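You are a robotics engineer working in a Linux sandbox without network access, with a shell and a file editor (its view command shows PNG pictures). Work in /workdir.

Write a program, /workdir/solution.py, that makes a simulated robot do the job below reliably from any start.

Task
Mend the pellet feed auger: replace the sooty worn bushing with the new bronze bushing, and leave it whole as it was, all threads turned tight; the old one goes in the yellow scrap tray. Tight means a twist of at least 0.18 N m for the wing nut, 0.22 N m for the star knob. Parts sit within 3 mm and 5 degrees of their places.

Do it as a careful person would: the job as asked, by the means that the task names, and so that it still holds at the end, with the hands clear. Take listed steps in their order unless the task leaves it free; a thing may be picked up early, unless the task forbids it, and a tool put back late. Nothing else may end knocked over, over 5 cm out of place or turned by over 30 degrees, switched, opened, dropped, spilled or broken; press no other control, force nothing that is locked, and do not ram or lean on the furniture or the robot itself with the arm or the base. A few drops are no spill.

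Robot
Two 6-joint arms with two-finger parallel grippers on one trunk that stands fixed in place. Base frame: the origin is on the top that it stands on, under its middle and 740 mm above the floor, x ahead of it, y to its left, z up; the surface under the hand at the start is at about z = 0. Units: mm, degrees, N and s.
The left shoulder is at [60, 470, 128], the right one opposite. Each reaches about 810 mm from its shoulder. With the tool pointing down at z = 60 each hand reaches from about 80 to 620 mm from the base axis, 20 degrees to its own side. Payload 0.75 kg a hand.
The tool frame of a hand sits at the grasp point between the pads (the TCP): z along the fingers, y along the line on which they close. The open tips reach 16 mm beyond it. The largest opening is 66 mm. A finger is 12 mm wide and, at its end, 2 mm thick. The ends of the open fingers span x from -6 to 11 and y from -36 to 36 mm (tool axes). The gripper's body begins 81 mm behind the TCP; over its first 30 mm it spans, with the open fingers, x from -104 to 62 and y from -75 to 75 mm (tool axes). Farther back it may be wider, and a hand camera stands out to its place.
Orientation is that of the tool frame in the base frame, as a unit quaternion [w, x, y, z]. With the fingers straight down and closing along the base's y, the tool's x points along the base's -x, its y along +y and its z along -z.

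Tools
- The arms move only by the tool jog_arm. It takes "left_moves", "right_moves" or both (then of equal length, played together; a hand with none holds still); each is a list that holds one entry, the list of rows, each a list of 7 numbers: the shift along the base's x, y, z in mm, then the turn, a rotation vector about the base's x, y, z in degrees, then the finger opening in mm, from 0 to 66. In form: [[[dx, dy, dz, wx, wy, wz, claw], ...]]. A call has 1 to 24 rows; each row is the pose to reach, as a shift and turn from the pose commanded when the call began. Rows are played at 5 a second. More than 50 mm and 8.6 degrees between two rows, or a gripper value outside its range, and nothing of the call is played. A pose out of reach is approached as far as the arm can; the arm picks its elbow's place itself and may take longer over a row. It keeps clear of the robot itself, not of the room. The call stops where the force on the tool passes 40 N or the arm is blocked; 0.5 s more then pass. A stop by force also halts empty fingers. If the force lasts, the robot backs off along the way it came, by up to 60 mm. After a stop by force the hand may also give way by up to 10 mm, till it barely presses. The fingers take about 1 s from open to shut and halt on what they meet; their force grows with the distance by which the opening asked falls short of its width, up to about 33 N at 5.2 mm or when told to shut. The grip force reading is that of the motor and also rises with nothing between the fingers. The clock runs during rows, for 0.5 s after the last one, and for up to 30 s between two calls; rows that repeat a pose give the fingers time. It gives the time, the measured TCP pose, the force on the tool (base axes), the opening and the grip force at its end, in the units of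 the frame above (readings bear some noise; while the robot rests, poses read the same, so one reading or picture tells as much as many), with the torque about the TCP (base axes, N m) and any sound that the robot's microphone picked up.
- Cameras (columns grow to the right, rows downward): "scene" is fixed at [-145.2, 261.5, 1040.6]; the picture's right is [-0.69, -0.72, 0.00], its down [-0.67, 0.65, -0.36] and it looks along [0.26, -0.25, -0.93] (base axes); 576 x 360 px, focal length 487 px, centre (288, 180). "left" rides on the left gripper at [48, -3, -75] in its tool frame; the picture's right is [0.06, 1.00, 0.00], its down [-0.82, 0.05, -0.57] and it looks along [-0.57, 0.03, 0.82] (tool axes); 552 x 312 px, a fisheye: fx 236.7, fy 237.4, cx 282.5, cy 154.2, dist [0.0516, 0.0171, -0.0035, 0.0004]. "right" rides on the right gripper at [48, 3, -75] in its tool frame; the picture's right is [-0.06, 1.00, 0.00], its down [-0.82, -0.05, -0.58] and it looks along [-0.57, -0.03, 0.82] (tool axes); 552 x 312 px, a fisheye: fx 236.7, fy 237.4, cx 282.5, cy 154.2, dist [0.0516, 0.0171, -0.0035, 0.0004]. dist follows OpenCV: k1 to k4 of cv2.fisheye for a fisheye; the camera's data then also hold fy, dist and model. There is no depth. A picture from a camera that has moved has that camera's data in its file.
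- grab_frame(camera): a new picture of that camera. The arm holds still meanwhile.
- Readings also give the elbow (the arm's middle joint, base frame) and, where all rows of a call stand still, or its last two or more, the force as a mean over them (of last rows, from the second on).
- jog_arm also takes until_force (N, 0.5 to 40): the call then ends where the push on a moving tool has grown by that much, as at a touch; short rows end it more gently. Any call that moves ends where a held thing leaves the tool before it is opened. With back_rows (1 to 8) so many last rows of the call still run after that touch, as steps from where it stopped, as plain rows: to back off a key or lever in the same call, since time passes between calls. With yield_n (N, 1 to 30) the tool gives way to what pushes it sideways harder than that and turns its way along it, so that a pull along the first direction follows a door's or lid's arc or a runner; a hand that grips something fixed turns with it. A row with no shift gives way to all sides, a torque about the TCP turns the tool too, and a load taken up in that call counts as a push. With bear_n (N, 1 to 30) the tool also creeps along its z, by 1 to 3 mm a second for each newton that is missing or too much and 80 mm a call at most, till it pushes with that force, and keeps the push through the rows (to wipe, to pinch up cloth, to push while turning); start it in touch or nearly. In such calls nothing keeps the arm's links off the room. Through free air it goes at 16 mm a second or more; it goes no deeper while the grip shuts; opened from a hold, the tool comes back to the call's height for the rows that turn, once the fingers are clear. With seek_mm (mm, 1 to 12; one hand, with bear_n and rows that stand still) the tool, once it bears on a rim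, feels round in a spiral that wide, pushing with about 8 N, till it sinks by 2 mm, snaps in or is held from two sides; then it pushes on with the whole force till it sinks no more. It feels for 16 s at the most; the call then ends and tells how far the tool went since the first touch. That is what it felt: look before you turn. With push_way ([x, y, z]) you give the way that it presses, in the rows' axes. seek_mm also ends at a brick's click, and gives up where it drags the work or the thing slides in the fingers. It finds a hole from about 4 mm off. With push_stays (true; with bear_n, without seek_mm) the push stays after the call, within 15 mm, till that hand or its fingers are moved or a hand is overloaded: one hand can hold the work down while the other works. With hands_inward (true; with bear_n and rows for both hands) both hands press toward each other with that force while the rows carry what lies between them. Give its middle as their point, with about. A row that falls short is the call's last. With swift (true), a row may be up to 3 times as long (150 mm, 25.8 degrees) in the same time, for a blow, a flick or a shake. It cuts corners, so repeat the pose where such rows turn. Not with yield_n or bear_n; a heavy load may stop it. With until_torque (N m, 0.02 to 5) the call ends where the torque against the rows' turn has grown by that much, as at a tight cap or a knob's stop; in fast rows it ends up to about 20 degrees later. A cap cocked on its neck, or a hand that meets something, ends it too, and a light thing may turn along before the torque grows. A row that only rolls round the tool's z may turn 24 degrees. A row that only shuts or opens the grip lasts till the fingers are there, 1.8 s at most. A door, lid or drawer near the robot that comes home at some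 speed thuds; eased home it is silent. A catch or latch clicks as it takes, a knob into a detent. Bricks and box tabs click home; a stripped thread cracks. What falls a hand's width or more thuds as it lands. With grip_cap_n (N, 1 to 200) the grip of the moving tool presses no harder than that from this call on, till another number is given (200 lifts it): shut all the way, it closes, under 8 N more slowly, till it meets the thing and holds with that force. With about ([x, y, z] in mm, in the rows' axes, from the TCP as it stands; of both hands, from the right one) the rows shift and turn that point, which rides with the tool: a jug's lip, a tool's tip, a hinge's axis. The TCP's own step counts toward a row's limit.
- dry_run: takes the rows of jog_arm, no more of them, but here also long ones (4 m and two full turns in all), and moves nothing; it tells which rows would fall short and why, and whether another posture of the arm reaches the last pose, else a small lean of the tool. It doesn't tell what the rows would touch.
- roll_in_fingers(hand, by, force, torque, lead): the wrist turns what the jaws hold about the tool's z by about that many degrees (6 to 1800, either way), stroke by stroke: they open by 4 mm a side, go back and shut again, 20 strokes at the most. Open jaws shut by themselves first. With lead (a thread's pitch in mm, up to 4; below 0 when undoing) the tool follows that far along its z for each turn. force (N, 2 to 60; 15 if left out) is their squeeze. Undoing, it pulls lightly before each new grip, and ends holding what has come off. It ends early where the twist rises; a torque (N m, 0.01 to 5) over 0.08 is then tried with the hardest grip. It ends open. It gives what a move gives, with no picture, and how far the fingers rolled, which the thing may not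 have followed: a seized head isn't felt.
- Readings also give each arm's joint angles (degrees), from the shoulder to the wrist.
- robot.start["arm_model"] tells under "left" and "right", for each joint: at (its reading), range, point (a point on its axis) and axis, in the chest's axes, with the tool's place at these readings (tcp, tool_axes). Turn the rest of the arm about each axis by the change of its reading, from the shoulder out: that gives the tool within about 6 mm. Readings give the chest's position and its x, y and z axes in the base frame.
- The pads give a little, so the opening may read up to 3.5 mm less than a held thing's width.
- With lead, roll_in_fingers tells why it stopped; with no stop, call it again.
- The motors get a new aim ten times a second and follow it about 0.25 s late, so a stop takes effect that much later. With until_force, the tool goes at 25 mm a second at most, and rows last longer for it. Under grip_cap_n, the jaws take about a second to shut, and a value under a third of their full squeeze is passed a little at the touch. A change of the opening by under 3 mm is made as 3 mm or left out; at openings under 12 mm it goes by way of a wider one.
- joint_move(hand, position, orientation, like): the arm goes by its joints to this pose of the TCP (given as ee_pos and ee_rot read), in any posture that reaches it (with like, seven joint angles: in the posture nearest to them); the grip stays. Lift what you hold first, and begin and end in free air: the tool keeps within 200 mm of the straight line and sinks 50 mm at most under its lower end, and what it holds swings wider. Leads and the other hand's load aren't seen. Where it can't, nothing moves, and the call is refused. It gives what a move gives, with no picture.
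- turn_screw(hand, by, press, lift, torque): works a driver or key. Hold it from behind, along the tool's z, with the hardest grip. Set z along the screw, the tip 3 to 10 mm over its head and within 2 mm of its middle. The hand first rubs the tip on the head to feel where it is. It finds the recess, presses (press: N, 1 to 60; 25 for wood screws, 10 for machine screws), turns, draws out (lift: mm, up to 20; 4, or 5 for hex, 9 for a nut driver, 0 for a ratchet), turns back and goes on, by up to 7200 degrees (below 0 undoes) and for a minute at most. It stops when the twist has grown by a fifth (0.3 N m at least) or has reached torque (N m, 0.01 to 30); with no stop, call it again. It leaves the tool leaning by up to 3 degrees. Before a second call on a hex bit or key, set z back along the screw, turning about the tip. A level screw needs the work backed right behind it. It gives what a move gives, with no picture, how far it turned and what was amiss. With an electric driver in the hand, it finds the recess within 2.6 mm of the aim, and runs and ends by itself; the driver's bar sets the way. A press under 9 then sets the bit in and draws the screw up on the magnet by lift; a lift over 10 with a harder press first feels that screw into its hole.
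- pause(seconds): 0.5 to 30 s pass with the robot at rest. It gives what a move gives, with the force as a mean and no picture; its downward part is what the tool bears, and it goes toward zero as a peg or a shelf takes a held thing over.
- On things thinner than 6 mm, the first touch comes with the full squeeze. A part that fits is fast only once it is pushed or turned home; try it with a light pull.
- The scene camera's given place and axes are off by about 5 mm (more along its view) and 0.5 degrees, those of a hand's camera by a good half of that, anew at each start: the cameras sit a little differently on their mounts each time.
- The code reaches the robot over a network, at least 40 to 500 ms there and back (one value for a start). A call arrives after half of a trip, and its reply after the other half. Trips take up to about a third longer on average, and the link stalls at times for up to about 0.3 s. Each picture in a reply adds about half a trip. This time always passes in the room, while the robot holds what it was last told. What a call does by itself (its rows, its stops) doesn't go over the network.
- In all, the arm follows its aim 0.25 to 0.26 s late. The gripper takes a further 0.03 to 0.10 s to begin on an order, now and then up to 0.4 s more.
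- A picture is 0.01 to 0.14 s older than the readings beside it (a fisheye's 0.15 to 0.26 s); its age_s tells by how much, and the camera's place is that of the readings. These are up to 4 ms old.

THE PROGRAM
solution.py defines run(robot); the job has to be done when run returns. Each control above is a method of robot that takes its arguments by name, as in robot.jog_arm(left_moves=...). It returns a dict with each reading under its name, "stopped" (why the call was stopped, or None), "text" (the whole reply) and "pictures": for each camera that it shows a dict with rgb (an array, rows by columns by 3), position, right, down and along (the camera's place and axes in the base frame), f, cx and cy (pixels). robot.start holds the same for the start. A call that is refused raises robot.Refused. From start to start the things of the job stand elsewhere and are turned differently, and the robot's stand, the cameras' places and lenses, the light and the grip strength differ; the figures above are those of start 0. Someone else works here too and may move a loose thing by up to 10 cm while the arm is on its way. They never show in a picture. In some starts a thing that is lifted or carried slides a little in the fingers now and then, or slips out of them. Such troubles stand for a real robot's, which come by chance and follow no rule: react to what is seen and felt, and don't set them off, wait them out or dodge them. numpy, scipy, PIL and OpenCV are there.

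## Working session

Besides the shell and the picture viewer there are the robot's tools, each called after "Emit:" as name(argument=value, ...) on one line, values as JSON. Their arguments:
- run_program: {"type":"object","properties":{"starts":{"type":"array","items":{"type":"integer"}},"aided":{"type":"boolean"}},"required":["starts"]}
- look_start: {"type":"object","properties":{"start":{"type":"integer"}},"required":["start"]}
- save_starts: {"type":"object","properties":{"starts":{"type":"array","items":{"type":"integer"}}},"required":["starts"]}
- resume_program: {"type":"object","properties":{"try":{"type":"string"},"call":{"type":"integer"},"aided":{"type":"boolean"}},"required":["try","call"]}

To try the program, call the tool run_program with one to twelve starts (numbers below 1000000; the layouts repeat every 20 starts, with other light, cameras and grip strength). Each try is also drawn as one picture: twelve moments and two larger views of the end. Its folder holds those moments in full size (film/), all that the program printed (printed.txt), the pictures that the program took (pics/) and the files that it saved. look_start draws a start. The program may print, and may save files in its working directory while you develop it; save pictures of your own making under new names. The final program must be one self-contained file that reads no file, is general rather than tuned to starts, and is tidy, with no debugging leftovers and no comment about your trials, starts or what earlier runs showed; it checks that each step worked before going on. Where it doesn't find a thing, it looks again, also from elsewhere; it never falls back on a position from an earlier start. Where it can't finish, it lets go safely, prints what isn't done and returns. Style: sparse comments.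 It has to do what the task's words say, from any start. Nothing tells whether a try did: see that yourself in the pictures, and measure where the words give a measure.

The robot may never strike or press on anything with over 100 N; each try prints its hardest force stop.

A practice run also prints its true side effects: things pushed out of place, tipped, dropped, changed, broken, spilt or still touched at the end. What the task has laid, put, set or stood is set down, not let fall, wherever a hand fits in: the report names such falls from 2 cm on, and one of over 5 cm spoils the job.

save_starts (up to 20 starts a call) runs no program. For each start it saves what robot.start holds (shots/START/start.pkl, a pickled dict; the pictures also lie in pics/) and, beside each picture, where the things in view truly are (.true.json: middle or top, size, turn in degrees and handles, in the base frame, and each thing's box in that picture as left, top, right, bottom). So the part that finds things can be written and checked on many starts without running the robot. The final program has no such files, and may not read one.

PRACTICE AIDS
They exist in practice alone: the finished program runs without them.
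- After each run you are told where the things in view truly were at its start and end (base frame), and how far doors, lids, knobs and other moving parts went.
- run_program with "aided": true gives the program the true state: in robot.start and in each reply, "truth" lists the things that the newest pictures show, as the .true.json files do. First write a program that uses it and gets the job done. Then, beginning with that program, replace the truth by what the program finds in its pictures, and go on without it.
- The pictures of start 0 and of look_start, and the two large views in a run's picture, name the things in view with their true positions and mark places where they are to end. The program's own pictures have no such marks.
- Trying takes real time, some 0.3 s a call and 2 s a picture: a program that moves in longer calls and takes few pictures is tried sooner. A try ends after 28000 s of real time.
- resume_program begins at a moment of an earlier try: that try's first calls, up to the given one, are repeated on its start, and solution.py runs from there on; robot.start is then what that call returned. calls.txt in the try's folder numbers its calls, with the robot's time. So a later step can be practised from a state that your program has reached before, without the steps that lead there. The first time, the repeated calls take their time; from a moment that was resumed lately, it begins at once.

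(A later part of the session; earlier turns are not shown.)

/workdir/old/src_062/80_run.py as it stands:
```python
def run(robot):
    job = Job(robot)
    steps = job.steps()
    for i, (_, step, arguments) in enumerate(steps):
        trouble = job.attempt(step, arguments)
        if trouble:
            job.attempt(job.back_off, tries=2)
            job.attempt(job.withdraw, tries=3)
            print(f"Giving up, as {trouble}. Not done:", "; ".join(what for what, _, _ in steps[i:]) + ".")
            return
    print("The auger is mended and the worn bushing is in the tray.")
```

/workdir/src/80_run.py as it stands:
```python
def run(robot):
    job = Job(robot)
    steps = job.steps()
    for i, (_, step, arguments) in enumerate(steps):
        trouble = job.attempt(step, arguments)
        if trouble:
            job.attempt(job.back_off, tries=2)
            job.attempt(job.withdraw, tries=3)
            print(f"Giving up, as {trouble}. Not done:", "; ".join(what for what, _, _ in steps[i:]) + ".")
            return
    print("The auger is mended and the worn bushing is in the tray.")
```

```bash
cd /workdir; cat src/60_find.py src/70_job.py src/80_run.py | head -c 29000
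```

```text
def tint(view, name):
    """How much each pixel has the colour of that name, from 0 to 1, whatever the light's cast."""
    light = np.log(view.rgb.astype(np.float32) + 12)
    ratios = light[..., :2] - light[..., 1:]
    u, v = np.moveaxis(ratios - np.median(ratios[(view.lab[..., 0] > 45) & ~view.masked], 0), -1, 0)
    strength = {"red": (u - np.maximum(v, 0) - 0.15) / 0.3, "yellow": (v - 1.5 * u - 0.1) / 0.2,
                "bronze": np.minimum(u + v - 0.2, 2 * v - u) / 0.3}[name]
    return cv2.GaussianBlur(np.clip(strength, 0, 1), (0, 0), 0.8)


def morph(mask, operation, radius):
    disc = cv2.getStructuringElement(cv2.MORPH_ELLIPSE, (2 * radius + 1,) * 2)
    return cv2.morphologyEx(mask.astype(np.uint8), operation, disc) > 0


def regions(mask, least):
    count, labels, stats, _ = cv2.connectedComponentsWithStats(mask.astype(np.uint8), connectivity=4)
    return [labels == i for i in range(1, count) if stats[i, cv2.CC_STAT_AREA] >= least]


def busy(view, limit):
    """Pixels that are on an edge or dark, as no bare table is."""
    lab = cv2.GaussianBlur(view.lab, (0, 0), 0.9)
    slope = np.hypot(*(np.linalg.norm(cv2.Sobel(lab, cv2.CV_32F, i, 1 - i) / 8, axis=2) for i in (0, 1)))
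    return (slope > limit) | (lab[..., 0] < 30)


def tabletop(view):
    """Pixels of the wide plain stretches."""
    marks = sum(regions(busy(view, 1.6), 30), view.masked | (np.linalg.norm(view.lab[..., 1:], axis=2) > 30))
    wide = regions(morph(~marks, cv2.MORPH_ERODE, 3 if view.k is None else 9), 2000 if view.k is None else 800)
    return morph(sum(wide, np.zeros_like(marks)), cv2.MORPH_DILATE, 3 if view.k is None else 9)


class Table:
    """A map of the table: where it is bare, and what stands on it besides the job's things."""

    CELL, LOW, HIGH = 4.0, np.array([-40.0, -600.0]), np.array([640.0, 600.0])
    TALLEST = 270.0

    def __init__(self):
        self.grid = np.stack(np.meshgrid(*(np.arange(a, b, self.CELL) for a, b in zip(self.LOW, self.HIGH)), [0.0], indexing="ij"), -1)[:, :, 0]
        self.bare = self.within = np.zeros(self.grid.shape[:2], bool)
        self.obstacles = self.cells(24) + Z * self.TALLEST

    def index(self, P):
        i = np.clip(np.round((np.asarray(P)[..., :2] - self.LOW) / self.CELL).astype(int), 0, np.subtract(self.bare.shape, 1))
        return i[..., 0], i[..., 1]

    def cells(self, step):
        return self.grid[::int(step / self.CELL), ::int(step / self.CELL)].reshape(-1, 3)

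    def heap(self, blocked):
        """Points on the top and sides of what covers these cells: it leans back where it faces the robot, else it is sheer."""
        soft = cv2.GaussianBlur(blocked.astype(np.float32), (0, 0), 6)
        rim, (ahead, aside) = blocked & ~morph(blocked, cv2.MORPH_ERODE, 3), np.gradient(soft)
        foot = blocked & ~morph(blocked, cv2.MORPH_ERODE, 1) & (ahead > 1.2 * np.abs(aside))
        height = np.minimum(15 + 2.7 * self.CELL * cv2.distanceTransform((~foot).astype(np.uint8), cv2.DIST_L2, 5), self.TALLEST)
        layers = [(blocked, height), *((rim & (height > z), 0 * height + z) for z in np.arange(15, self.TALLEST, 30))]
        return np.vstack([(self.grid + Z * z[..., None])[::3, ::3][where[::3, ::3]] for where, z in layers])

    def assume_full(self, middle):
        """Until the table is charted, takes it for a pit with the work at its bottom."""
        cells = self.cells(16)
        height = 2 * np.linalg.norm(cells - middle, axis=1) - 160
        self.obstacles = (cells + Z * np.minimum(height, self.TALLEST)[:, None])[height > 20]

    def covered(self, points, margin):
        """The cells under these points, with a margin."""
        mask = np.zeros(self.bare.shape, bool)
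        mask[self.index(points)] = True
        return morph(morph(mask, cv2.MORPH_CLOSE, 3), cv2.MORPH_DILATE, round(margin / self.CELL))

    def chart(self, views, middle, known):
        """Maps the table from the views; known are points of the things that count apart."""
        distance, none = np.linalg.norm(self.grid - middle, axis=2), np.zeros_like(self.bare)
        plain = (morph(self.top(view, tabletop(view), 0)[0] > 0.5, cv2.MORPH_ERODE, 1) for view in views)
        bare = sum((r for mask in plain for r in regions(mask, 30) if distance[r].min() < 380), none)
        bare = morph(sum((r for r in regions(morph(bare, cv2.MORPH_OPEN, 2), 2000) if distance[r].min() < 250), none), cv2.MORPH_DILATE, 1)
        rest = ~morph(bare, cv2.MORPH_DILATE, 1) & ~self.covered(np.vstack([known, FIXTURES]), 24)
        blocked = morph(sum(regions(morph(rest, cv2.MORPH_OPEN, 9), 300), none), cv2.MORPH_CLOSE, 20)
        self.bare = morph(bare, cv2.MORPH_DILATE, 1) & ~blocked
        hull = cv2.convexHull(cv2.findNonZero(self.bare.astype(np.uint8)))
        self.within = morph(cv2.fillConvexPoly(none.astype(np.uint8), hull, 1), cv2.MORPH_ERODE, 7)
        self.obstacles = np.vstack([FIXTURES, self.heap(cv2.dilate(blocked.astype(np.uint8), np.ones((1, 7))) > 0)])

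    def top(self, view, image, z):
        """The image as it lies on the level z, and where the view shows that level."""
        uv = view.pixels(self.grid + Z * z)
        seen = view.clear(uv)
        return view.sample(uv, image.astype(np.float32)) * seen, seen

    def stamp(self, cue, seen, half, count, yaws=range(0, 180, 6)):
        """The best places, as (score, pose), of a rectangle that holds the cue while its surround does not."""
        def mean(part):
            return np.divide(*(cv2.filter2D(a.astype(np.float32), -1, part / part.sum()) + b for a, b in ((cue, 0), (seen, 0.15))))

        n = int(norm(half) / self.CELL) + 6
        cells = np.stack(np.mgrid[-n:n + 1, -n:n + 1], -1) * self.CELL
        outs = [(np.abs(cells @ rot(Z * yaw)[:2, :2]) - half).max(-1) for yaw in yaws]
        scores = [mean(out < 0) - 1.5 * mean((out > 5) & (out < 22)) for out in outs]
        best, turn, found = np.max(scores, 0), np.argmax(scores, 0), []
        for _ in range(count):
            i = np.unravel_index(best.argmax(), best.shape)
            found.append((best[i], upright(self.grid[i], yaws[turn[i]])))
            best[np.linalg.norm(self.grid - self.grid[i], axis=2) < max(40, 0.7 * max(half))] = -1
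        return [place for place in found if place[0] > 0.12]

    def spot(self, view, colour, z, half, shape):
        """Places of a big coloured thing whose edges the view bears out, as (score, pose), the best first."""
        found = []
        for score, guess in self.stamp(*self.top(view, tint(view, colour), z), half, 3):
            T, share = fit_part(view, shape, guess, np.diag(np.square([8, 8, 3, 0.7, 0.7, 6])), (7, 5, 4, 3, 3, 2, 2, 2), step=4)
            found.append((score * share, upright(T[:3, 3] * (1, 1, 0), yaw_of(T))))
        return sorted(found, key=lambda place: -place[0])

    def blobs(self, views, points, colour, half):
        """Small things on the table, as (score, pose), apart from the things that the points stand for."""
        relief, cue, weight = np.zeros(self.bare.shape, np.float32), 0, 0
        np.maximum.at(relief, self.index(points), points[:, 2])
        relief = cv2.dilate(cv2.morphologyEx(relief, cv2.MORPH_CLOSE, np.ones((5, 5), np.uint8)), np.ones((3, 3), np.uint8))
        for view in views:
            marks = morph(busy(view, 3.5), cv2.MORPH_CLOSE, 2)
            top, seen = self.top(view, np.maximum(tint(view, colour), 0.4 * marks) if colour else marks, 10)
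            eye, seen = view.pose[:3, 3], seen & self.within
            for z in (3, *range(10, int(min(self.TALLEST, eye[2])), 10)):
                seen &= relief[self.index(self.grid + (eye - self.grid) * max(z - 10, 0) / (eye[2] - 10))] < z
            cue, weight = cue + top * seen, weight + seen
        return self.stamp(cue / np.maximum(weight, 1), weight > 0, half, 20, range(0, 180, 6) if half[0] > 2 * half[1] else (0,))

    def bareness(self, p):
        return cv2.blur(self.bare.astype(np.float32), (11, 11))[self.index(p)]

    def room(self, taken):
        """A function that gives how far a place is from all that is not bare table."""
        used = np.zeros(self.bare.shape, np.uint8)
        used[self.index(taken)] = 1
        free = self.bare & (cv2.morphologyEx(used, cv2.MORPH_CLOSE, np.ones((5, 5), np.uint8)) == 0)
        distance = cv2.distanceTransform(np.pad(free, 1).astype(np.uint8), cv2.DIST_L2, 5)[1:-1, 1:-1] * self.CELL
        return lambda p: distance[self.index(p)]


class Pin:
    """Where a pin may be, beside its supposed place, judged by where a part has passed or caught on it."""

    GRID = np.mgrid[-6:6.1:0.3, -6:6.1:0.3].transpose(1, 2, 0)

    def __init__(self):
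        self.chance = (1 + (self.GRID ** 2).sum(2) / 6) ** -2.5

    def note(self, offset, play, passed):
        within = 1 / (1 + (np.linalg.norm(self.GRID - offset, axis=2) / (play + (0.8 if passed else 0.4))) ** 6)
        self.chance *= 0.03 + within if passed else 1 - 0.9 * within

    def likeliest(self):
        return self.GRID.reshape(-1, 2)[cv2.GaussianBlur(self.chance, (0, 0), 2).argmax()]


class Job(Bench):
    """The steps of the repair. Each goes on from however the things then are, so it can be tried again."""

    TIGHT = 0.55  # read at the wrist, whose own friction is in it

    def steps(self):
        stack = [self.plate, *self.nuts, self.gear, self.knob]
        return [("find the auger, the tray and the new bushing", self.survey, ()),
                *((f"take off the {part.name}", self.take_off, (part,)) for part in stack[::-1]),
                ("put the worn bushing in the tray", self.scrap, ()),
                *((f"fit the {part.name}", self.fit, (part,)) for part in (self.new, *stack)),
                ("clear the hands", self.withdraw, ())]

    def spots(self, part, tilt=0.0, near=None):
        """Free places on the table for the part, tilted so far."""
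        room, cells = self.table.room(self.things(part)), self.table.cells(20)
        near = self.cal.auger()[:3, 3] + (30, 190 * self.arm.side, 0) if near is None else near
        half, end = (20, 50) if part.kind is PLATE else (part.kind.high[0], 0)
        tall = self.table.obstacles[self.table.obstacles[:, 2] > 160] * (1, 1, 0)
        cells = cells[room(cells) > half + 25]
        cells = cells[(np.linalg.norm(cells - near, axis=1) < 260) | (cells.sum(1) % 40 == 0)]
        # A part is easiest to take again far from tall things, from the arms' feet and from the table's ends.
        costs = [norm(p - near) / 120 + (130 - np.linalg.norm(tall - p, axis=1).min(initial=130)) / 30 + max(0, abs(p[1]) - 400) / 40
                 + max(0, 250 - min(norm((p - arm.shoulder)[:2]) for arm in self.arms)) / 30 for p in cells]
        poses = np.reshape([upright(p, yaw) for p in cells for yaw in range(0, 360, 30)], (-1, 4, 4))
        free = room(carry_all(poses, np.outer((-end, 0, end), X))).min(1) - half
        costs = np.repeat(costs, 12) + np.maximum(0, 50 - free) / 12
        best = [i for i in np.argsort(costs) if free[i] > 25]
        return Places(costs[best], poses[best] @ part.kind.laid(tilt), self.HOVER)

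    def seats(self, part):
        seat, rise = self.cal.auger() @ part.seat, part.top + 12 - part.seat[2, 3]
        turns = np.arange(0, 360, 180 if part.kind is PLATE else 15)
        return Places(3.0 * (part.kind in (GEAR, PLATE)) * (turns > 0), np.array([rolled(seat, turn) for turn in turns]), max(self.HOVER, rise))

    def in_tray(self):
        poses = np.array([upright((x, y, TRAY_FLOOR), yaw) for x in range(-36, 37, 12) for y in range(-20, 21, 10) for yaw in range(0, 360, 15)])
        return Places(np.linalg.norm(poses[:, :2, 3], axis=1) / 40, self.tray @ poses @ BUSHING.laid(self.old.tilt()), self.HOVER + 10)

    def rise(self, part):
        """How far a part must rise to be clear of its pin or of the things around it."""
        return max(self.HOVER, part.top + 10 - part.pose[2, 3]) if part.pinned else self.HOVER

    def hold(self, arm, part, places):
        return self.planner(arm, part).hold(part.kind, self.where(part), self.rise(part), places)

    def close_on(self, arm, part):
        """Shuts the fingers on the part; tells whether they have it."""
        arm.grip(0)
        return abs(arm.opening - part.kind.grip(part.pose)[1]) < 5

    def take(self, arm, part, places):
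        """Grips the part so that it can go to one of the places; gives its pose in the hand."""
        self.use(arm)
        kind = part.kind
        for _ in range(3):
            source, hold, rise = self.where(part), self.hold(arm, part, places), self.rise(part)
            if hold is None:
                raise Trouble(f"no way to grip the {part.name}")
            self.go(arm, raised(source @ hold, rise), kind.grip(source)[2])
            if rise > self.HOVER + 5:
                arm.move(raised(source @ hold, self.HOVER))
            seen = self.see_part(arm, part)
            if not seen and not part.pinned:
                part.lose(source)
                raise Trouble(f"the {part.name} is not where it was")
            moved = gap(self.where(part), source)
            if kind.period == 15 and part.tilt() < 30:
                hold = rolled(np.eye(4), -moved[5]) @ hold
            elif abs(moved[5]) > 12:
                continue
            break
        goal = self.where(part) @ hold
        if norm(moved[:2]) > 2.5:
            arm.move(raised(goal, self.HOVER - 8))
        arm.approach(goal)
        if not self.close_on(arm, part):
            if not (seen and part.pinned):
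                part.lose(source)
            raise Trouble(f"the fingers missed the {part.name}")
        grasp = inv(arm.tool) @ self.where(part)
        grasp[1, 3] = -grasp[1, 2] * kind.grip(part.pose)[0]
        return grasp

    def pick(self, arm, part, places):
        self.lift(arm, part, self.take(arm, part, places))

    def lift(self, arm, part, grasp):
        rise = self.rise(part)
        arm.take_up(part, grasp)
        arm.move(raised(arm.tool, rise), 8)
        self.check_load(arm)
        self.see_load(arm)

    def hover(self, arm, places):
        """Takes the held part to just above the best of the places, which it gives."""
        place = self.planner(arm).place_for_load(places)
        if place is None:
            raise Trouble(f"no place for the {arm.load.name}")
        self.go(arm, raised(place @ inv(arm.grasp), places.rise))
        return place

    def set_down(self, arm, places):
        part, place = arm.load, self.hover(arm, places)
        self.see_load(arm)
        goal = place @ inv(arm.grasp)
        arm.move(raised(goal, 7), 8)
        for depth in (2, 4.5, 7, 9.5):
            self.check_load(arm)
            if arm.adrift:
                break
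            arm.move(raised(goal, -depth), 3)
            if arm.tool[2, 3] - goal[2, 3] + depth > 1.5:
                break
        self.check_load(arm)
        off = gap(arm.tool @ arm.grasp, place)
        if off[2] > 8:
            self.table.bare &= np.linalg.norm(self.table.grid - place[:3, 3], axis=2) > 40
            raise Trouble(f"something is in the way of the {part.name}")
        arm.load, part.pose = None, nudge(place, off * (1, 1, 0, 0, 0, 1))
        self.let_go(arm)
        if not self.see_part(arm, part):
            part.lose(place)
            raise Trouble(f"the {part.name} does not stand where it was put")

    def let_go(self, arm):
        arm.release()
        arm.move(raised(arm.tool, self.HOVER), 10)

    def relay(self, part, places, arms):
        """An arm and spots to which it can take the part as it lies, so that one of the arms gets it to the places."""
        spots = self.spots(part, part.tilt(), np.array([230.0, 0, 0]))
        middles = carry_all(spots.poses, [Z * part.kind.grip(part.pose)[0]])[:, 0]
        for second in arms:
            planner, untried, good = self.planner(second, part), np.ones(len(middles), bool), []
            while untried.any() and len(good) < 24:
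                distance = np.linalg.norm(middles - middles[untried.argmax()], axis=1)
                untried &= distance > 45
                here = np.flatnonzero(distance < 1)
                if part.kind.period == 15 and part.tilt() % 179 < 1:
                    good += list(here) * (planner.hold(part.kind, spots.poses[here[0]], spots.rise, places) is not None)
                else:
                    good += [i for i in here if planner.hold(part.kind, spots.poses[i], spots.rise, places) is not None]
            good = Places(spots.costs[good], spots.poses[good], spots.rise)
            for first in self.arms:
                if self.hold(first, part, good) is not None:
                    return first, good
        return None, None

    def rough_way(self, part):
        """An arm, an opening and two poses of its hand: one that gets at the part as it lies, one that sets it on a free spot."""
        ground = upright((*part.kind.middle(part.pose)[:2], max(part.kind.floor(part.pose), 0)), yaw_of(part.pose))
        spots, holds = self.spots(part, 0, np.array([230.0, 0, 0])), list(part.kind.rough_holds(part.pose))
        offsets = (self.table.obstacles - ground[:3, 3]) * (1, 1, 0)
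        away = np.exp(-np.linalg.norm(offsets, axis=1) / 40) @ offsets
        # The charted obstacles are drawn too large, so a part at their foot may have some of that margin.
        for margin, arm in itertools.product((0, 15, 30, 45, 60), self.arms):
            planner = Planner(arm, np.vstack([self.things(part), FIXTURES, self.table.obstacles + margin * away / norm(away)]))
            options = [(cost, opening, hands[i]) for opening, hands, costs in holds
                       for cost, i in planner.cheapest(hands, costs, (opening, self.HOVER, False), most=len(hands))]
            for _, opening, hand in sorted(options, key=lambda option: option[0]):
                ends = spots.poses @ inv(ground) @ hand
                for _, k in planner.cheapest(ends, spots.costs, (opening, self.HOVER, False)):
                    return arm, opening, hand, ends[k]
        part.lose(part.pose)
        raise Trouble(f"no hand can get at the {part.name}")

    def rescue(self, part):
        """Takes a part that allows no proper hold where it lies to a free spot, with any grip at all."""
        source, (arm, opening, hand, end) = part.pose, self.rough_way(part)
        if not arm.calibrated:
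            self.use(arm)
            return part.lose(source)
        self.use(arm)
        self.go(arm, raised(hand, self.HOVER), opening)
        part.lose(source)
        arm.approach(hand)
        arm.grip(0)
        part.pose = source
        arm.take_up(part, inv(hand) @ source)
        arm.move(raised(arm.tool, self.HOVER), 8)
        self.check_load(arm)
        self.go(arm, raised(end, self.HOVER))
        arm.move(end, 5)
        arm.load = None
        part.lose(end)
        self.let_go(arm)

    def locate(self, part):
        """Finds the part; one that has fallen on top of the auger is brought down to the table."""
        for _ in range(3):
            self.search(part)
            if part.pose is None or part.pinned or part.kind.floor(part.pose) < 40:
                return
            if part.tilt() < 8 and self.hold(self.arm, part, self.spots(part)) is not None:
                self.pick(self.arm, part, self.spots(part))
                self.put_aside(self.arm)
            else:
                self.rescue(part)
        raise Trouble(f"the {part.name} stays on the auger")

    def fetch(self, part, wanted, arms):
        """Gets the part into one of these arms' hands so that it can go to one of the places wanted(); rights it on the way."""
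        self.locate(part)
        if part.pinned and part.kind.pitch:
            self.unscrew(self.arm, part)
        if self.holder(part):
            self.put_aside(self.holder(part))
        for _ in range(8):
            self.locate(part)
            places = wanted()
            goals, hands = places, arms
            if part.tilt() > tilt_of(places.poses[0]) + 30:
                goals, hands = self.spots(part, 90 * (part.tilt() > 105), part.pose[:3, 3]), self.arms
            arm = next((arm for arm in hands if self.hold(arm, part, goals) is not None), None)
            if arm is None:
                arm, goals = self.relay(part, goals, hands)
            if arm is None and part.pinned:
                raise Trouble(f"no way to grip the {part.name}")
            if arm is None:
                self.rescue(part)
                continue
            self.pick(arm, part, goals)
            if goals is places:
                return arm
            self.set_down(arm, goals)
        raise Trouble(f"the {part.name} cannot be set upright")

    def put_aside(self, arm):
        """Sets the held part down, upright if the hand can."""
        part = arm.load
        near = None if arm is self.arm else arm.tool[:3, 3] * (1, 1, 0)
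        for tilt in (0, part.tilt(), 90):
            spots = self.spots(part, tilt, near)
            if self.planner(arm).place_for_load(spots) is not None:
                break
        self.set_down(arm, spots)

    def on_thread(self, part, hold, lower=0.8):
        """The pose, before any roll, of a hand that has this hold on a nut or knob; off the seat there is room to grip lower."""
        return raised(self.cal.auger() @ part.seat @ hold, max(0, part.height() - lower))

    def seize(self, arm, part, places, first):
        """Grips a nut or knob on its pin, rolled as near to first as its shape allows; gives the hold and that roll."""
        self.use(arm)
        kind, opening, height, way = part.kind, part.kind.grip(part.pose)[2], part.height(), np.sign(90 - first)
        hold = self.planner(arm, part).hold(kind, self.cal.auger() @ part.seat, self.HOVER, places, strokes=True)
        if hold is None:
            raise Trouble(f"no way to turn the {part.name}")

        def roll():
            return first + way * (way * (yaw_of(hold) - yaw_of(part.pose) - first) % kind.period)

        self.go(arm, raised(rolled(self.on_thread(part, hold), roll()), self.HOVER), opening)
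        if not self.see_part(arm, part) and not self.see_part(arm, part):
            part.lose(self.where(part))
            raise Trouble(f"the {part.name} is not to be seen")
        part.put_on(part.height() if part.height() > height + 2.5 else height, yaw_of(part.pose))
        goal = raised(rolled(self.on_thread(part, hold), roll()), lean_of(hold) / 10 * abs(np.sin(np.radians(roll()))))
        self.go(arm, raised(goal, self.HOVER - 5), opening)
        arm.approach(goal)
        if not self.close_on(arm, part):
            raise Trouble(f"the fingers missed the {part.name}")
        return hold, roll()

    def regrip(self, arm, part, hold, start, stop):
        """Opens, rolls from start to stop above the part, and shuts again."""
        end, n = self.on_thread(part, hold), max(1, int(np.ceil(abs(stop - start) / 23)))
        over = [raised(rolled(end, start + (stop - start) * t), hop(lean_of(end), t)) for t in np.arange(n + 1) / n]
        goal = rolled(end, stop)
        arm.follow([arm.tool, arm.tool, *over, raised(goal, 8), goal], [arm.claw] + [STROKE_OPEN] * (n + 4), learn=0.4)
        arm.arrive(goal, 1.5, 1.2)
        if not self.close_on(arm, part):
            raise Trouble(f"the fingers lost the {part.name}")

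    def stroke(self, arm, end, start, stop, rise, step, aside=np.eye(4), **options):
        """Rolls the shut hand, which is aside of the pose end, from start to stop while it rises; gives how far it got."""
        n, before = max(1, int(np.ceil(abs(stop - start) / step))), arm.q[5]
        goals = [raised(rolled(end, start + (stop - start) * t), rise * t) @ aside for t in np.arange(1, n + 1) / n]
        stopped = arm.follow(goals, eager=0, **options)["stopped"]
        rolled_by = abs(arm.q[5] - before)
        if not stopped and rolled_by < abs(stop - start) - 45:
            arm.shunned.append(raised(end, self.HOVER))
            raise Trouble("the wrist cannot turn there")
        return rolled_by, stopped

    def comes_off(self, arm):
        """Pulls lightly at the gripped part."""
        before = arm.tool
        for pull in (5, 8):
            arm.move(raised(before, pull), 3)
            if arm.tool[2, 3] - before[2, 3] > pull / 2 + 1:
                return True
            if arm.tool[2, 3] - before[2, 3] < 1.2:
                break
        arm.move(before, 4, eager=0)
        return False

    def unscrew(self, arm, part):
        """Undoes a nut or knob and lifts it off."""
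        kind, part.threaded = part.kind, False
        last_turn = kind.travel - 0.8 * kind.pitch
        if part.height() > last_turn:
            grasp = self.take(arm, part, self.spots(part))
            if self.comes_off(arm):
                return self.lift(arm, part, grasp)
            part.put_on(last_turn, yaw_of(part.pose))
            self.let_go(arm)
        hold, start = self.seize(arm, part, self.spots(part), 183)
        for _ in range(24):
            gain = min(kind.pitch * start / 360, kind.travel - part.height())
            _, stopped = self.stroke(arm, self.on_thread(part, hold), start, 0, gain, 20)
            part.put_on(part.height() + gain, yaw_of(hold))
            if part.height() > last_turn and self.comes_off(arm):
                return self.lift(arm, part, rolled(inv(hold), yaw_of(hold)))
            if stopped:
                raise Trouble(f"the {part.name} does not turn")
            start = 180
            self.regrip(arm, part, hold, 0, start)
        raise Trouble(f"the {part.name} does not come off")

    def insert(self, arm, part):
        """Lowers the held part onto its pin, trying again nearby where it catches; gives the hand's pose there."""
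        kind = part.kind
        seat = self.planner(arm).place_for_load(self.seats(part))
        if seat is None:
            raise Trouble(f"no way to bring the {part.name} to its seat")
        seat, planned, bottom = inv(self.cal.auger()) @ seat, arm.grasp, part.seat[2, 3] + kind.travel

        def yaw():
            """A nut or knob that has turned in the fingers goes on turned, as the wrist needs all of its range."""
            return yaw_of(seat) + (kind.pitch > 0) * (yaw_of(inv(planned)) - yaw_of(inv(arm.grasp)))

        def hand(z, offset=(0, 0), twist=0.0):
            return self.cal.auger() @ upright((*(part.seat[:2, 3] + offset), z), yaw() + twist) @ inv(arm.grasp)

        def foot():
            self.check_load(arm)
            return (inv(self.cal.auger()) @ arm.tool @ arm.grasp)[:3, 3] - (*part.seat[:2, 3], 0)

        def caught(gate):
            return foot()[2] > gate - 2.8

        def stir(gate, twist):
            middle = foot()[:2]
            for lap in np.arange(36, 1081, 36).reshape(3, -1):
                if caught(gate):
                    arm.follow([hand(gate - 5, middle + rot(Z * a)[:2, 0] * (0.6 + a / 360), twist) for a in lap])

        def has_slid():
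            before = arm.grasp
            self.see_load(arm)
            return norm(gap(arm.grasp, before)[:3]) > 1.2

        self.go(arm, hand(part.top + 12))
        self.see_load(arm, self.see_auger(arm))
        if arm.reach(hand(bottom), spare=0.7) is None:
            raise Trouble(f"the {part.name} is askew in the fingers")
        pin, twist, drift = Pin(), 0.0, np.zeros(2)
        for gate, play in part.gates:
            for n in range(12):
                offset = pin.likeliest()
                if n and kind is PLATE and gate <= STUD_TOP:
                    twist = (0, 1.2, -1.2, 0, 2.4, -2.4)[n % 6]
                if n or gate == part.top or play < 1:
                    arm.move(hand(gate + 4, offset, twist), 5)
                    arm.settle(hand(gate + 4, offset, twist), 0.5, 2.0, tries=1 + (gate == part.top))
                    self.check_load(arm)
                arm.move(hand(gate - 5.5, offset - drift, twist), 2.5)
                if caught(gate) and gate < part.top:
                    stir(gate, twist)
                    pin = Pin() if has_slid() else pin
                elif caught(gate):
                    drift = np.clip(drift + 0.7 * (foot()[:2] - offset), -2.5, 2.5)
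                pin.note(foot()[:2], play, not caught(gate))
                if not caught(gate):
                    break
                arm.move(raised(arm.tool, 5), 5)
                pin = Pin() if n % 2 and has_slid() else pin
            else:
                raise Trouble(f"the {part.name} does not go on")
        offset = pin.likeliest()
        arm.move(hand(bottom - 3.5, offset, twist), 3)
        if foot()[2] > bottom + 3 and not (has_slid() and foot()[2] < bottom + 3):
            raise Trouble(f"the {part.name} does not go down")
        arm.load = None
        part.put_on(kind.travel, yaw())
        return hand(bottom, offset, twist)

    def screw_on(self, arm, part, hold, start, aside=np.eye(4)):
        """Turns a nut or knob until it is tight; the hand has it at the roll start, aside
```

```bash
cd /workdir; cat src/60_find.py src/70_job.py src/80_run.py | tail -c +29001; cat dev.py; cat cfg.py; cat lib.py
```

```text
 of the hold."""
        kind, roll = part.kind, start
        # The pads of a leaning hand rub up and down on the part, most at the ends of a stroke.
        rub = np.sin(np.radians(lean_of(hold))) * kind.width / 35

        def tight():
            return arm.twist >= self.TIGHT + rub * abs(np.cos(np.radians(roll)))

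        for _ in range(20):
            end = raised(self.on_thread(part, hold), -0.5)
            turned, stopped = self.stroke(arm, raised(end, 0 if part.threaded else -2.2), start, 180, -kind.pitch / 2,
                                          8 if part.height() < 1.2 * kind.pitch else 20, aside, until_torque=0.15 + rub)
            roll = start + turned
            if arm.opening < 2:
                raise Trouble(f"the fingers slid off the {part.name}")
            if not part.threaded and norm(gap(arm.tool, rolled(end, roll) @ aside)[:2]) > 3 + kind.pinch / 5:
                self.stroke(arm, end, roll, 0, 0, 20, aside)
                arm.take_up(part, arm.grasp)
                raise Trouble(f"the {part.name} is cocked on its thread")
            for _ in range(40 if stopped else 0):
                if roll > 176 or tight():
                    break
                before = arm.q[5]
                arm.send([np.r_[0, 0, 0, arm.tool[:3, 2] * 6]])
                roll += abs(arm.q[5] - before)
            part.put_on(part.height() - kind.pitch * (roll - start) / 360, yaw_of(hold) - roll)
            part.threaded = part.height() < kind.travel - 1.4 * kind.pitch
            if tight():
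                break
            self.regrip(arm, part, hold, roll, 0)
            start, aside = 0, np.eye(4)
        if not tight() or part.height() > 1.5 * kind.pitch:
            part.threaded = False
            part.put_on(part.height() if tight() else kind.travel, yaw_of(part.pose))
            raise Trouble(f"the {part.name} does not run down its thread")

    def take_off(self, part):
        self.locate(part)
        if part.pinned and part.kind.pitch:
            self.unscrew(self.arm, part)
        elif part.pinned:
            self.pick(self.arm, part, self.spots(part))
        if self.holder(part):
            self.put_aside(self.holder(part))

    def scrap(self):
        self.search(self.old)
        if self.old.pose is None or (np.abs(inv(self.tray) @ self.where(self.old))[:3, 3] > (60, 45, 35)).any():
            arm = self.holder(self.old)
            if arm is None or self.planner(arm).place_for_load(self.in_tray()) is None:
                arm = self.fetch(self.old, self.in_tray, self.arms)
            self.hover(arm, self.in_tray())
            self.see_tray(arm)
            self.set_down(arm, self.in_tray())

    def fit(self, part):
        arm, kind = self.arm, part.kind
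        if part.threaded:
            self.screw_on(arm, part, *self.seize(arm, part, self.seats(part), -3))
        else:
            top = self.insert(self.fetch(part, lambda: self.seats(part), [arm]), part)
            if kind.pitch:
                aside = pose(p=Z * PADS - carry(arm.grasp, Z * (kind.pinch + lean_of(top) / 15)))
                self.screw_on(arm, part, inv(self.on_thread(part, np.eye(4), 0)) @ top @ inv(aside), 0, aside)
        self.let_go(arm)
        if not kind.pitch and self.see_part(arm, part) and part.height() > 3:
            raise Trouble(f"the {part.name} stands above its seat")
        self.back_off()

    def back_off(self):
        """Lets go of what is fast, and takes each hand straight up out of the work."""
        for arm in self.arms:
            if not arm.load and arm.claw < 1:
                arm.release()
            planner = self.planner(arm)
            for _ in range(6):
                up = arm.reach(raised(arm.tool, 20), spare=0.4)
                if up is None or planner.room_at(arm.q, arm.opening) > 10:
                    break
                arm.move(raised(arm.tool, 20), 10)
                self.check_load(arm)

    def withdraw(self):
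        for arm in self.arms:
            if arm.load:
                self.put_aside(arm)
            self.home(arm)

    def attempt(self, step, arguments=(), tries=8):
        """Runs a step, and again after each mishap; gives the last mishap if it never gets through."""
        trouble = None
        for arm in self.arms:
            arm.shunned = []
        for _ in range(tries):
            try:
                if trouble:
                    self.back_off()
                step(*arguments)
                return None
            except (Trouble, self.robot.Refused) as mishap:
                trouble = mishap
                print(f"Mishap: {mishap}.")
        return trouble


def run(robot):
    job = Job(robot)
    steps = job.steps()
    for i, (_, step, arguments) in enumerate(steps):
        trouble = job.attempt(step, arguments)
        if trouble:
            job.attempt(job.back_off, tries=2)
            job.attempt(job.withdraw, tries=3)
            print(f"Giving up, as {trouble}. Not done:", "; ".join(what for what, _, _ in steps[i:]) + ".")
            return
    print("The auger is mended and the worn bushing is in the tray.")
# ---- dev helpers
import pickle, time, os, io, traceback
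np.set_printoptions(precision=1, suppress=True, linewidth=200)
_print = print
def print(*a, **k):
    if not str(a[0]).startswith('Mishap'): _print(*a, **k)
class Spy:
    def __init__(s, robot, n=0): s._r = robot; s.start = robot.start; s.Refused = robot.Refused; s.n = n; s.truth = {}; s.fresh = []; s.clock=robot.start['clock']; s.note(robot.start); s.last=robot.start
    def note(s, r):
        for t in r.get('truth') or []:
            s.truth[t['name'] + ('' if 'nut' not in t['name'] else str([u for u in r['truth'] if 'nut' in u['name']].index(t)))] = t
        if r.get('truth') is not None: s.fresh = r['truth']
    def __getattr__(s, k):
        f = getattr(s._r, k)
        def g(**a):
            r = f(**a); s.n += 1; s.note(r); s.clock = r.get('clock', s.clock)
            if 'left_force' in r: s.last = r
            ex = [x for x in r['text'].split('\n') if not x.strip().startswith(('left_', 'right_', 'chest', 'clock', 'left joints', 'right joints', 'taken', 'stops so far', 'hardest press', 'hardest press of'))]
            if k != 'dry_run' and (ex or r['stopped']): say('!', k, str(ex or r['stopped'])[:170].replace('the commanded pose is now the measured one', ''))
            return r
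        return g
LOG, MOVES, D = [], [], {}
TRACE = open('trace.txt', 'w')
def say(*a, loud=False):
    r = D['robot']; line = '%d %.0fs ' % (r.n, r.clock) + ' '.join(('%.2f' % x if isinstance(x, float) else str(x)) for x in a)
    print(line, file=TRACE, flush=True)
    if loud: print(line)
def ps(T): return '%s y%.0f t%.0f' % (T[:3, 3], yaw_of(T), min(tilt_of(T), 180 - tilt_of(T)))
def true_of(part):
    key = part.name.split()[-1]; 
    return [(t['centre'], t['yaw'], t['tilt']) for t in getattr(D['robot'], 'fresh', []) if key in t['name'] and 'centre' in t]
def hook(cls, name, after, before=None):
    f = getattr(cls, name)
    def g(self, *a, **k):
        pre = before(self, *a, **k) if before else None
        r = f(self, *a, **k); after(self, r, pre, *a, **k); return r
    setattr(cls, name, g)
def logscene(job, v, pre):
    v.idx = len(LOG); LOG.append(dict(tag='scene', rgb=v.rgb, f=v.f, c=v.c, k=v.k, pose=v.pose, tool=None, truth=getattr(job.robot, 'fresh', None)))
hook(Job, 'scene', logscene)
hook(Job, 'find_auger', lambda s, r, pre, views: say('auger', r, s.cal.x[:3], s.arm.errors()[:6], s.scene_shift))
def logpic(arm, v, pre):
    v.entry = dict(tag='%d' % arm.robot.n, rgb=v.rgb, f=v.f, c=v.c, k=v.k, pose=v.pose, tool=v.tool, op=arm.opening, truth=getattr(arm.robot, 'fresh', None), auger=arm.cal.auger(), load=arm.load and arm.load.name, grasp=arm.grasp, arm=arm.name)
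    v.idx = len(LOG); LOG.append(v.entry)
hook(Arm, 'look', logpic)
def repose(arm, r, pre, v):
    if hasattr(v, 'entry'): v.entry.update(pose=v.pose, tool=v.tool, auger=arm.cal.auger())
hook(Arm, 'place', repose)
hook(Arm, 'fit_auger', lambda s, r, pre, v, *a, **k: say('  pic', v.idx, 'auger', r, float(v.share), v.count, 'corr', gap(v.tool, pre), 'at', ps(v.tool)), lambda s, v, *a, **k: v.tool)
hook(Arm, 'fit_fingers', lambda s, r, pre, v: r or say('  pic', v.idx, 'FINGERS FAILED'))
def played(s, r, pre, targets, *a, **k):
    MOVES.append((s.name, pre, targets[-1], s.q, s.lag, s.learned, k.get("learn"), s.load and s.load.name))
    say('    mv', ps(s.tool), 'err', gap(s.tool, s.tool_at(targets[-1])), 'op', s.opening, 'F', np.array(r[s.name + '_force']), 'tw', float(s.twist))
hook(Arm, 'play', played, lambda s, *a, **k: s.q)
def owner(s, shape): return [p for p in s.parts if shape in (p.kind.edges, p.kind.sides)][0]
hook(Job, 'match', lambda s, r, pre, v, shape, guess, *a, **k: say('  pic', v.idx, 'held' if len(a) > 1 else 'part', owner(s, shape).name.split()[-1], ps(r[0]), 'T%.0f' % tilt_of(r[0]), 'moved', gap(r[0], guess[len(guess) // 2 * (len(a) < 2)]), 'n', len(guess), 'share', float(r[1]), true_of(owner(s, shape))))
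hook(Job, 'blobs', lambda s, r, pre, part, views, o: say('  blobs', part.name, [v.idx for v in views], *[T[:2, 3] for T in r[:5]]))
hook(Job, 'find_tray', lambda s, r, pre, *a: say('  tray', ps(s.tray)))
hook(Job, 'see_tray', lambda s, r, pre, *a: say('  tray seen', ps(s.tray)))
hook(Job, 'close_on', lambda s, r, pre, arm, part: say('  shut', part.name, arm.opening))
hook(Arm, 'send', lambda s, r, pre, rows, *a, **k: len(rows) == 1 and abs(rows[0][5]) > 3 and say('    twist', float(s.twist), float(s.lag[5])))
hook(Pin, 'note', lambda s, r, pre, o, play, passed: say('  gate', 'passed' if passed else 'MISS', o, play, 'next', s.likeliest()))
_send, _lift = Arm.send, Job.lift
def lift(job, arm, part, grasp):
    D['lifts'] = D.get('lifts', -1) + 1
    if D['lifts'] in D['plan']:
        D['armed'] = D['plan'][D['lifts']]
    _lift(job, arm, part, grasp)
def send(arm, rows, claw=None, **o):
    if not arm.load: D['armed'] = None
    if D.get('armed') is not None and arm.load and claw is None and len(rows) >= 4:
        if D['armed'] >= len(rows): D['armed'] -= len(rows)
        else:
            k = min(D['armed'], len(rows) - 1); D['armed'] = None; name = arm.load.name
            at = nudge(arm.tool, rows[k]) @ arm.grasp
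            _send(arm, rows[:k + 2], ([0] * k + [min(66, arm.opening + 12)] * 2)[:len(rows)], **o)
            r = arm.grip(0); arm.rest(2.0); D['dropped'] = name
            say('DROP', name, at[:3, 3].round(), loud=True)
            return r
    return _send(arm, rows, claw, **o)
Arm.send, Job.lift = send, lift
def landed(s, r, pre, part, *a):
    if D.get('dropped') == part.name and part.pose is not None:
        D['dropped'] = None; say('FOUND', 'pin' if part.pinned else '', s.where(part)[:3, 3].round(), 'T%.0f' % tilt_of(part.pose), loud=True)
hook(Job, 'search', landed)
hook(Job, 'rescue', lambda *a: None, lambda s, part: say('RESCUE', part.name, loud=True))
_on_auger = Job.on_auger
def on_auger(s, part):
    for T, share in _on_auger(s, part):
        say('  perch', part.name, float(share), T is not None and (carry(inv(s.cal.auger()), part.kind.middle(T)).round(), round(tilt_of(T))), true_of(part)); yield T, share
Job.on_auger = on_auger
class Pk(pickle.Pickler):
    def persistent_id(s, o):
        if o is D['robot']: return 'ROBOT'
        if isinstance(o, (type, Kind)):
            for k, v in globals().items():
                if v is o: return k
class Unpk(pickle.Unpickler):
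    def persistent_load(s, k): return D['robot'] if k == 'ROBOT' else globals()[k]
CFG = {}
exec(open('/workdir/cfg.py').read())
def run(robot):
    first = 0; rng = np.random.default_rng(int(abs(robot.start['left_ee_pos'][0] * 1000 + robot.start['right_force'][0] * 10)))
    D['plan'] = CFG.get('plan') or {int(i): int(rng.choice([3, 4, rng.integers(5, 35), rng.integers(5, 35)])) for i in rng.choice(CFG.get('among', 12), CFG.get('drops', 0), replace=False)}
    if CFG.get('resume'):
        path, first = CFG['resume']; D['robot'] = Spy(robot)
        job, n = Unpk(open('/workdir/runs/%s/ck_%d.pkl' % (path, first), 'rb')).load(); D['robot'].n = n
        for p in job.parts: p.threaded = getattr(p, 'threaded', False)
        for a in job.arms:
            q = a.q; a.take(robot.start) if a.name + '_ee_pos' in robot.start else None; a.lag = a.lag + q - a.q
    else:
        D['robot'] = Spy(robot); job = Job(D['robot'])
    t0 = time.time()
    try:
        for i, (what, step, arguments) in enumerate(job.steps()):
            if i < first: continue
            if i > CFG.get('last', 99): break
            Pk(open('ck_%d.pkl' % i, 'wb')).dump((job, D['robot'].n)); say('STEP', i, what, loud=CFG.get('loud', False))
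            def traced(*a):
                try: step(*a)
                except (Trouble, robot.Refused) as e:
                    key = (D['robot'].n, str(e)); say('MISHAP', i, e, loud=key != D.get('said')); D['said'] = key
                    Pk(open('mis_%d.pkl' % D['robot'].n, 'wb')).dump((job, D['robot'].n)); raise
            if job.attempt(traced, arguments, CFG.get('tries', 8)): raise Trouble('gave up')
        say('DONE', loud=True)
    except Exception as e:
        say('FAILED', i, what, repr(e), loud=True); traceback.print_exc(file=TRACE)
        if not isinstance(e, Trouble): print(traceback.format_exc()[-700:])
    finally:
        try:
            v = View(D['robot'].grab_frame(camera='scene')['pictures']['scene']); LOG.append(dict(tag='end', rgb=v.rgb, f=v.f, c=v.c, k=v.k, pose=v.pose, tool=None, truth=getattr(D['robot'], 'fresh', None)))
        except Exception: pass
        pickle.dump(LOG, open('log.pkl', 'wb')); pickle.dump(MOVES, open('moves.pkl', 'wb')); print('real %.0f s, cpu %.0f s' % (time.time() - t0, time.process_time())); TRACE.flush()
CFG=dict(tries=8)
import glob,pickle,json,sys
exec(''.join(open(f).read() for f in sorted(glob.glob('/workdir/src/*.py'))))
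from mont import mont
np.set_printoptions(precision=2, suppress=True, linewidth=200)
def logview(e):
    v=View.__new__(View);v.rgb=e['rgb'];v.height,v.width=v.rgb.shape[:2];v.f=e['f'];v.c=e['c'];v.k=e['k'];v.pose=v.read=e['pose'];v.tool=e['tool'];v.opening=e['op']
    v.lab=cv2.GaussianBlur(cv2.cvtColor(v.rgb.astype(np.float32)/255,cv2.COLOR_RGB2LAB),(0,0),0.6);v.mask_fingers(inv(v.tool)@v.pose,v.opening);v.known=np.zeros_like(v.masked);return v
def load(run): return pickle.load(open(glob.glob(f'/workdir/runs/{run}*/log.pkl')[0],'rb'))
def ortho(v,T,half,px=400):
    g=(np.arange(px)+.5)/px*2*half-half;P=np.stack([*np.meshgrid(g,-g),np.zeros((px,px))],-1)
    return v.sample(v.pixels(carry(T,P)),v.rgb)[:,:,::-1].copy()
def plot(series,w=600,h=220,title=''):
    im=np.full((h,w,3),255,np.uint8);xs=np.concatenate([s[0] for s in series]);ys=np.concatenate([s[1] for s in series])
    x0,x1,y0,y1=xs.min(),xs.max()+1e-9,ys.min(),ys.max()+1e-9
    f=lambda x,y:(int(45+(x-x0)/(x1-x0)*(w-55)),int(h-18-(y-y0)/(y1-y0)*(h-28)))
    for y in np.linspace(y0,y1,5): cv2.line(im,f(x0,y),f(x1,y),(220,220,220));cv2.putText(im,'%.2f'%y,(0,f(x0,y)[1]+4),0,.38,(0,0,0))
    for x in np.linspace(x0,x1,5): cv2.line(im,f(x,y0),f(x,y1),(220,220,220));cv2.putText(im,'%.1f'%x,(f(x,y0)[0]-18,h-4),0,.38,(0,0,0))
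    for s,c in zip(series,[(200,0,0),(0,0,255),(0,160,0),(160,0,160),(0,160,160)]):
        p=[f(x,y) for x,y in zip(s[0],s[1])]
        for a in p: cv2.circle(im,a,2,c,-1)
        if len(s)>2: cv2.polylines(im,[np.array(p)],False,c)
    cv2.putText(im,title,(50,20),0,.5,(0,0,0));return im
def scenes():
    out=[]
    for f in sorted(glob.glob('/workdir/runs/*/scene.pkl')):
        pic,th,qs,start=pickle.load(open(f,'rb'));out.append((f.split('/')[-2].split('start')[1],pic,th,qs,start))
    return out
def allscenes():
    out=[(n,View(p),th) for n,p,th,qs,st in scenes()]
    for n in range(20):
        st=pickle.load(open(f'/workdir/shots/{n}/start.pkl','rb'));th={}
        for f in glob.glob(f'/workdir/shots/{n}/pics/*.true.json'):
            j=json.load(open(f))
            for t in (j if isinstance(j,list) else j.get('things',j)): th[t['name']]=t
        out.append((str(n),View(st['pictures']['scene']),th))
    return out
def anyview(e):
    if e['tool'] is not None: return logview(e)
    v=View.__new__(View);v.rgb=e['rgb'];v.height,v.width=v.rgb.shape[:2];v.f=e['f'];v.c=e['c'];v.k=e['k'];v.pose=v.read=e['pose']
    v.lab=cv2.GaussianBlur(cv2.cvtColor(v.rgb.astype(np.float32)/255,cv2.COLOR_RGB2LAB),(0,0),0.6);v.masked=v.known=np.zeros((v.height,v.width),bool);return v
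class FakeRobot:
    class Refused(Exception): pass
class _Unpk(pickle.Unpickler):
    def persistent_load(s, k): return FakeRobot() if k == 'ROBOT' else globals()[k]
    def find_class(s, m, n): return globals()[n] if n in globals() and 'numpy' not in m else super().find_class(m, n)
def ck(run, name):
    return _Unpk(open(glob.glob(f'/workdir/runs/{run}*/{name}.pkl')[0], 'rb')).load()[0].up()
def up(job):
    for a in job.arms:
        a.width=getattr(a,'width',0.);c=a.chain;tool,axes,points=c.links(np.zeros(6));c.sense=np.sign(axes[0,2]);c.bones=points[2]-points[1],norm(points[4]-points[2]),norm(tool[:3,3]-points[4])
    for p in job.parts: p.lifted_at=getattr(p,'lifted_at',0.);p.aloft=getattr(p,'aloft',False);p.threaded=getattr(p,'threaded',False)
    return job
Job.up=up
def overlay(v, shape, T, camera=None, zoom=3, box=None, colour=(0,255,0)):
    cam = inv(T) @ (v.pose if camera is None else camera)
    P,_=seen_edges(v,shape,cam,(),1.5);uv=v.pixels(P,cam)
    c=np.median(uv,0).astype(int);r=box or int(np.abs(uv-c).max()+15)
    im=cv2.copyMakeBorder(v.rgb[:,:,::-1],r+300,r+300,r+300,r+300,0)[c[1]+300:c[1]+300+2*r,c[0]+300:c[0]+300+2*r]
    z=zoom if box else 330/(2*r)
    im=cv2.resize(im,(int(round(2*r*z)),)*2,interpolation=cv2.INTER_CUBIC)
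    for p in (uv-c+r+.5)*z: cv2.circle(im,(int(p[0]),int(p[1])),1,colour,-1)
    return im
def showmap(job, marks=(), name='/tmp/m.png'):
    im=np.zeros((680,1200,3),np.uint8)
    b=cv2.resize(job.table.bare.astype(np.uint8)*90,(1200,680),interpolation=0);im[:]=b[...,None]
    for p in job.table.obstacles: cv2.circle(im,(int(p[1]+600),int(p[0]+40)),2,(0,int(p[2]*.9),255),-1)
    for p in job.things()[::3]: cv2.circle(im,(int(p[1]+600),int(p[0]+40)),1,(255,100,0),-1)
    for p in marks: cv2.circle(im,(int(p[1]+600),int(p[0]+40)),4,(0,255,0),1)
    im=cv2.resize(im[::-1,::-1],None,fx=.75,fy=.75,interpolation=cv2.INTER_AREA)
    cv2.imwrite(name,im);return im
def pics(run, camera):
    out=[]
    for f in sorted(glob.glob(f'/workdir/runs/{run}*/pics/*_{camera}.json')):
        j=json.load(open(f));j['rgb']=cv2.imread(f[:-4]+'png')[:,:,::-1].copy();j['file']=f.split('/')[-1];out.append(j)
    return out
```

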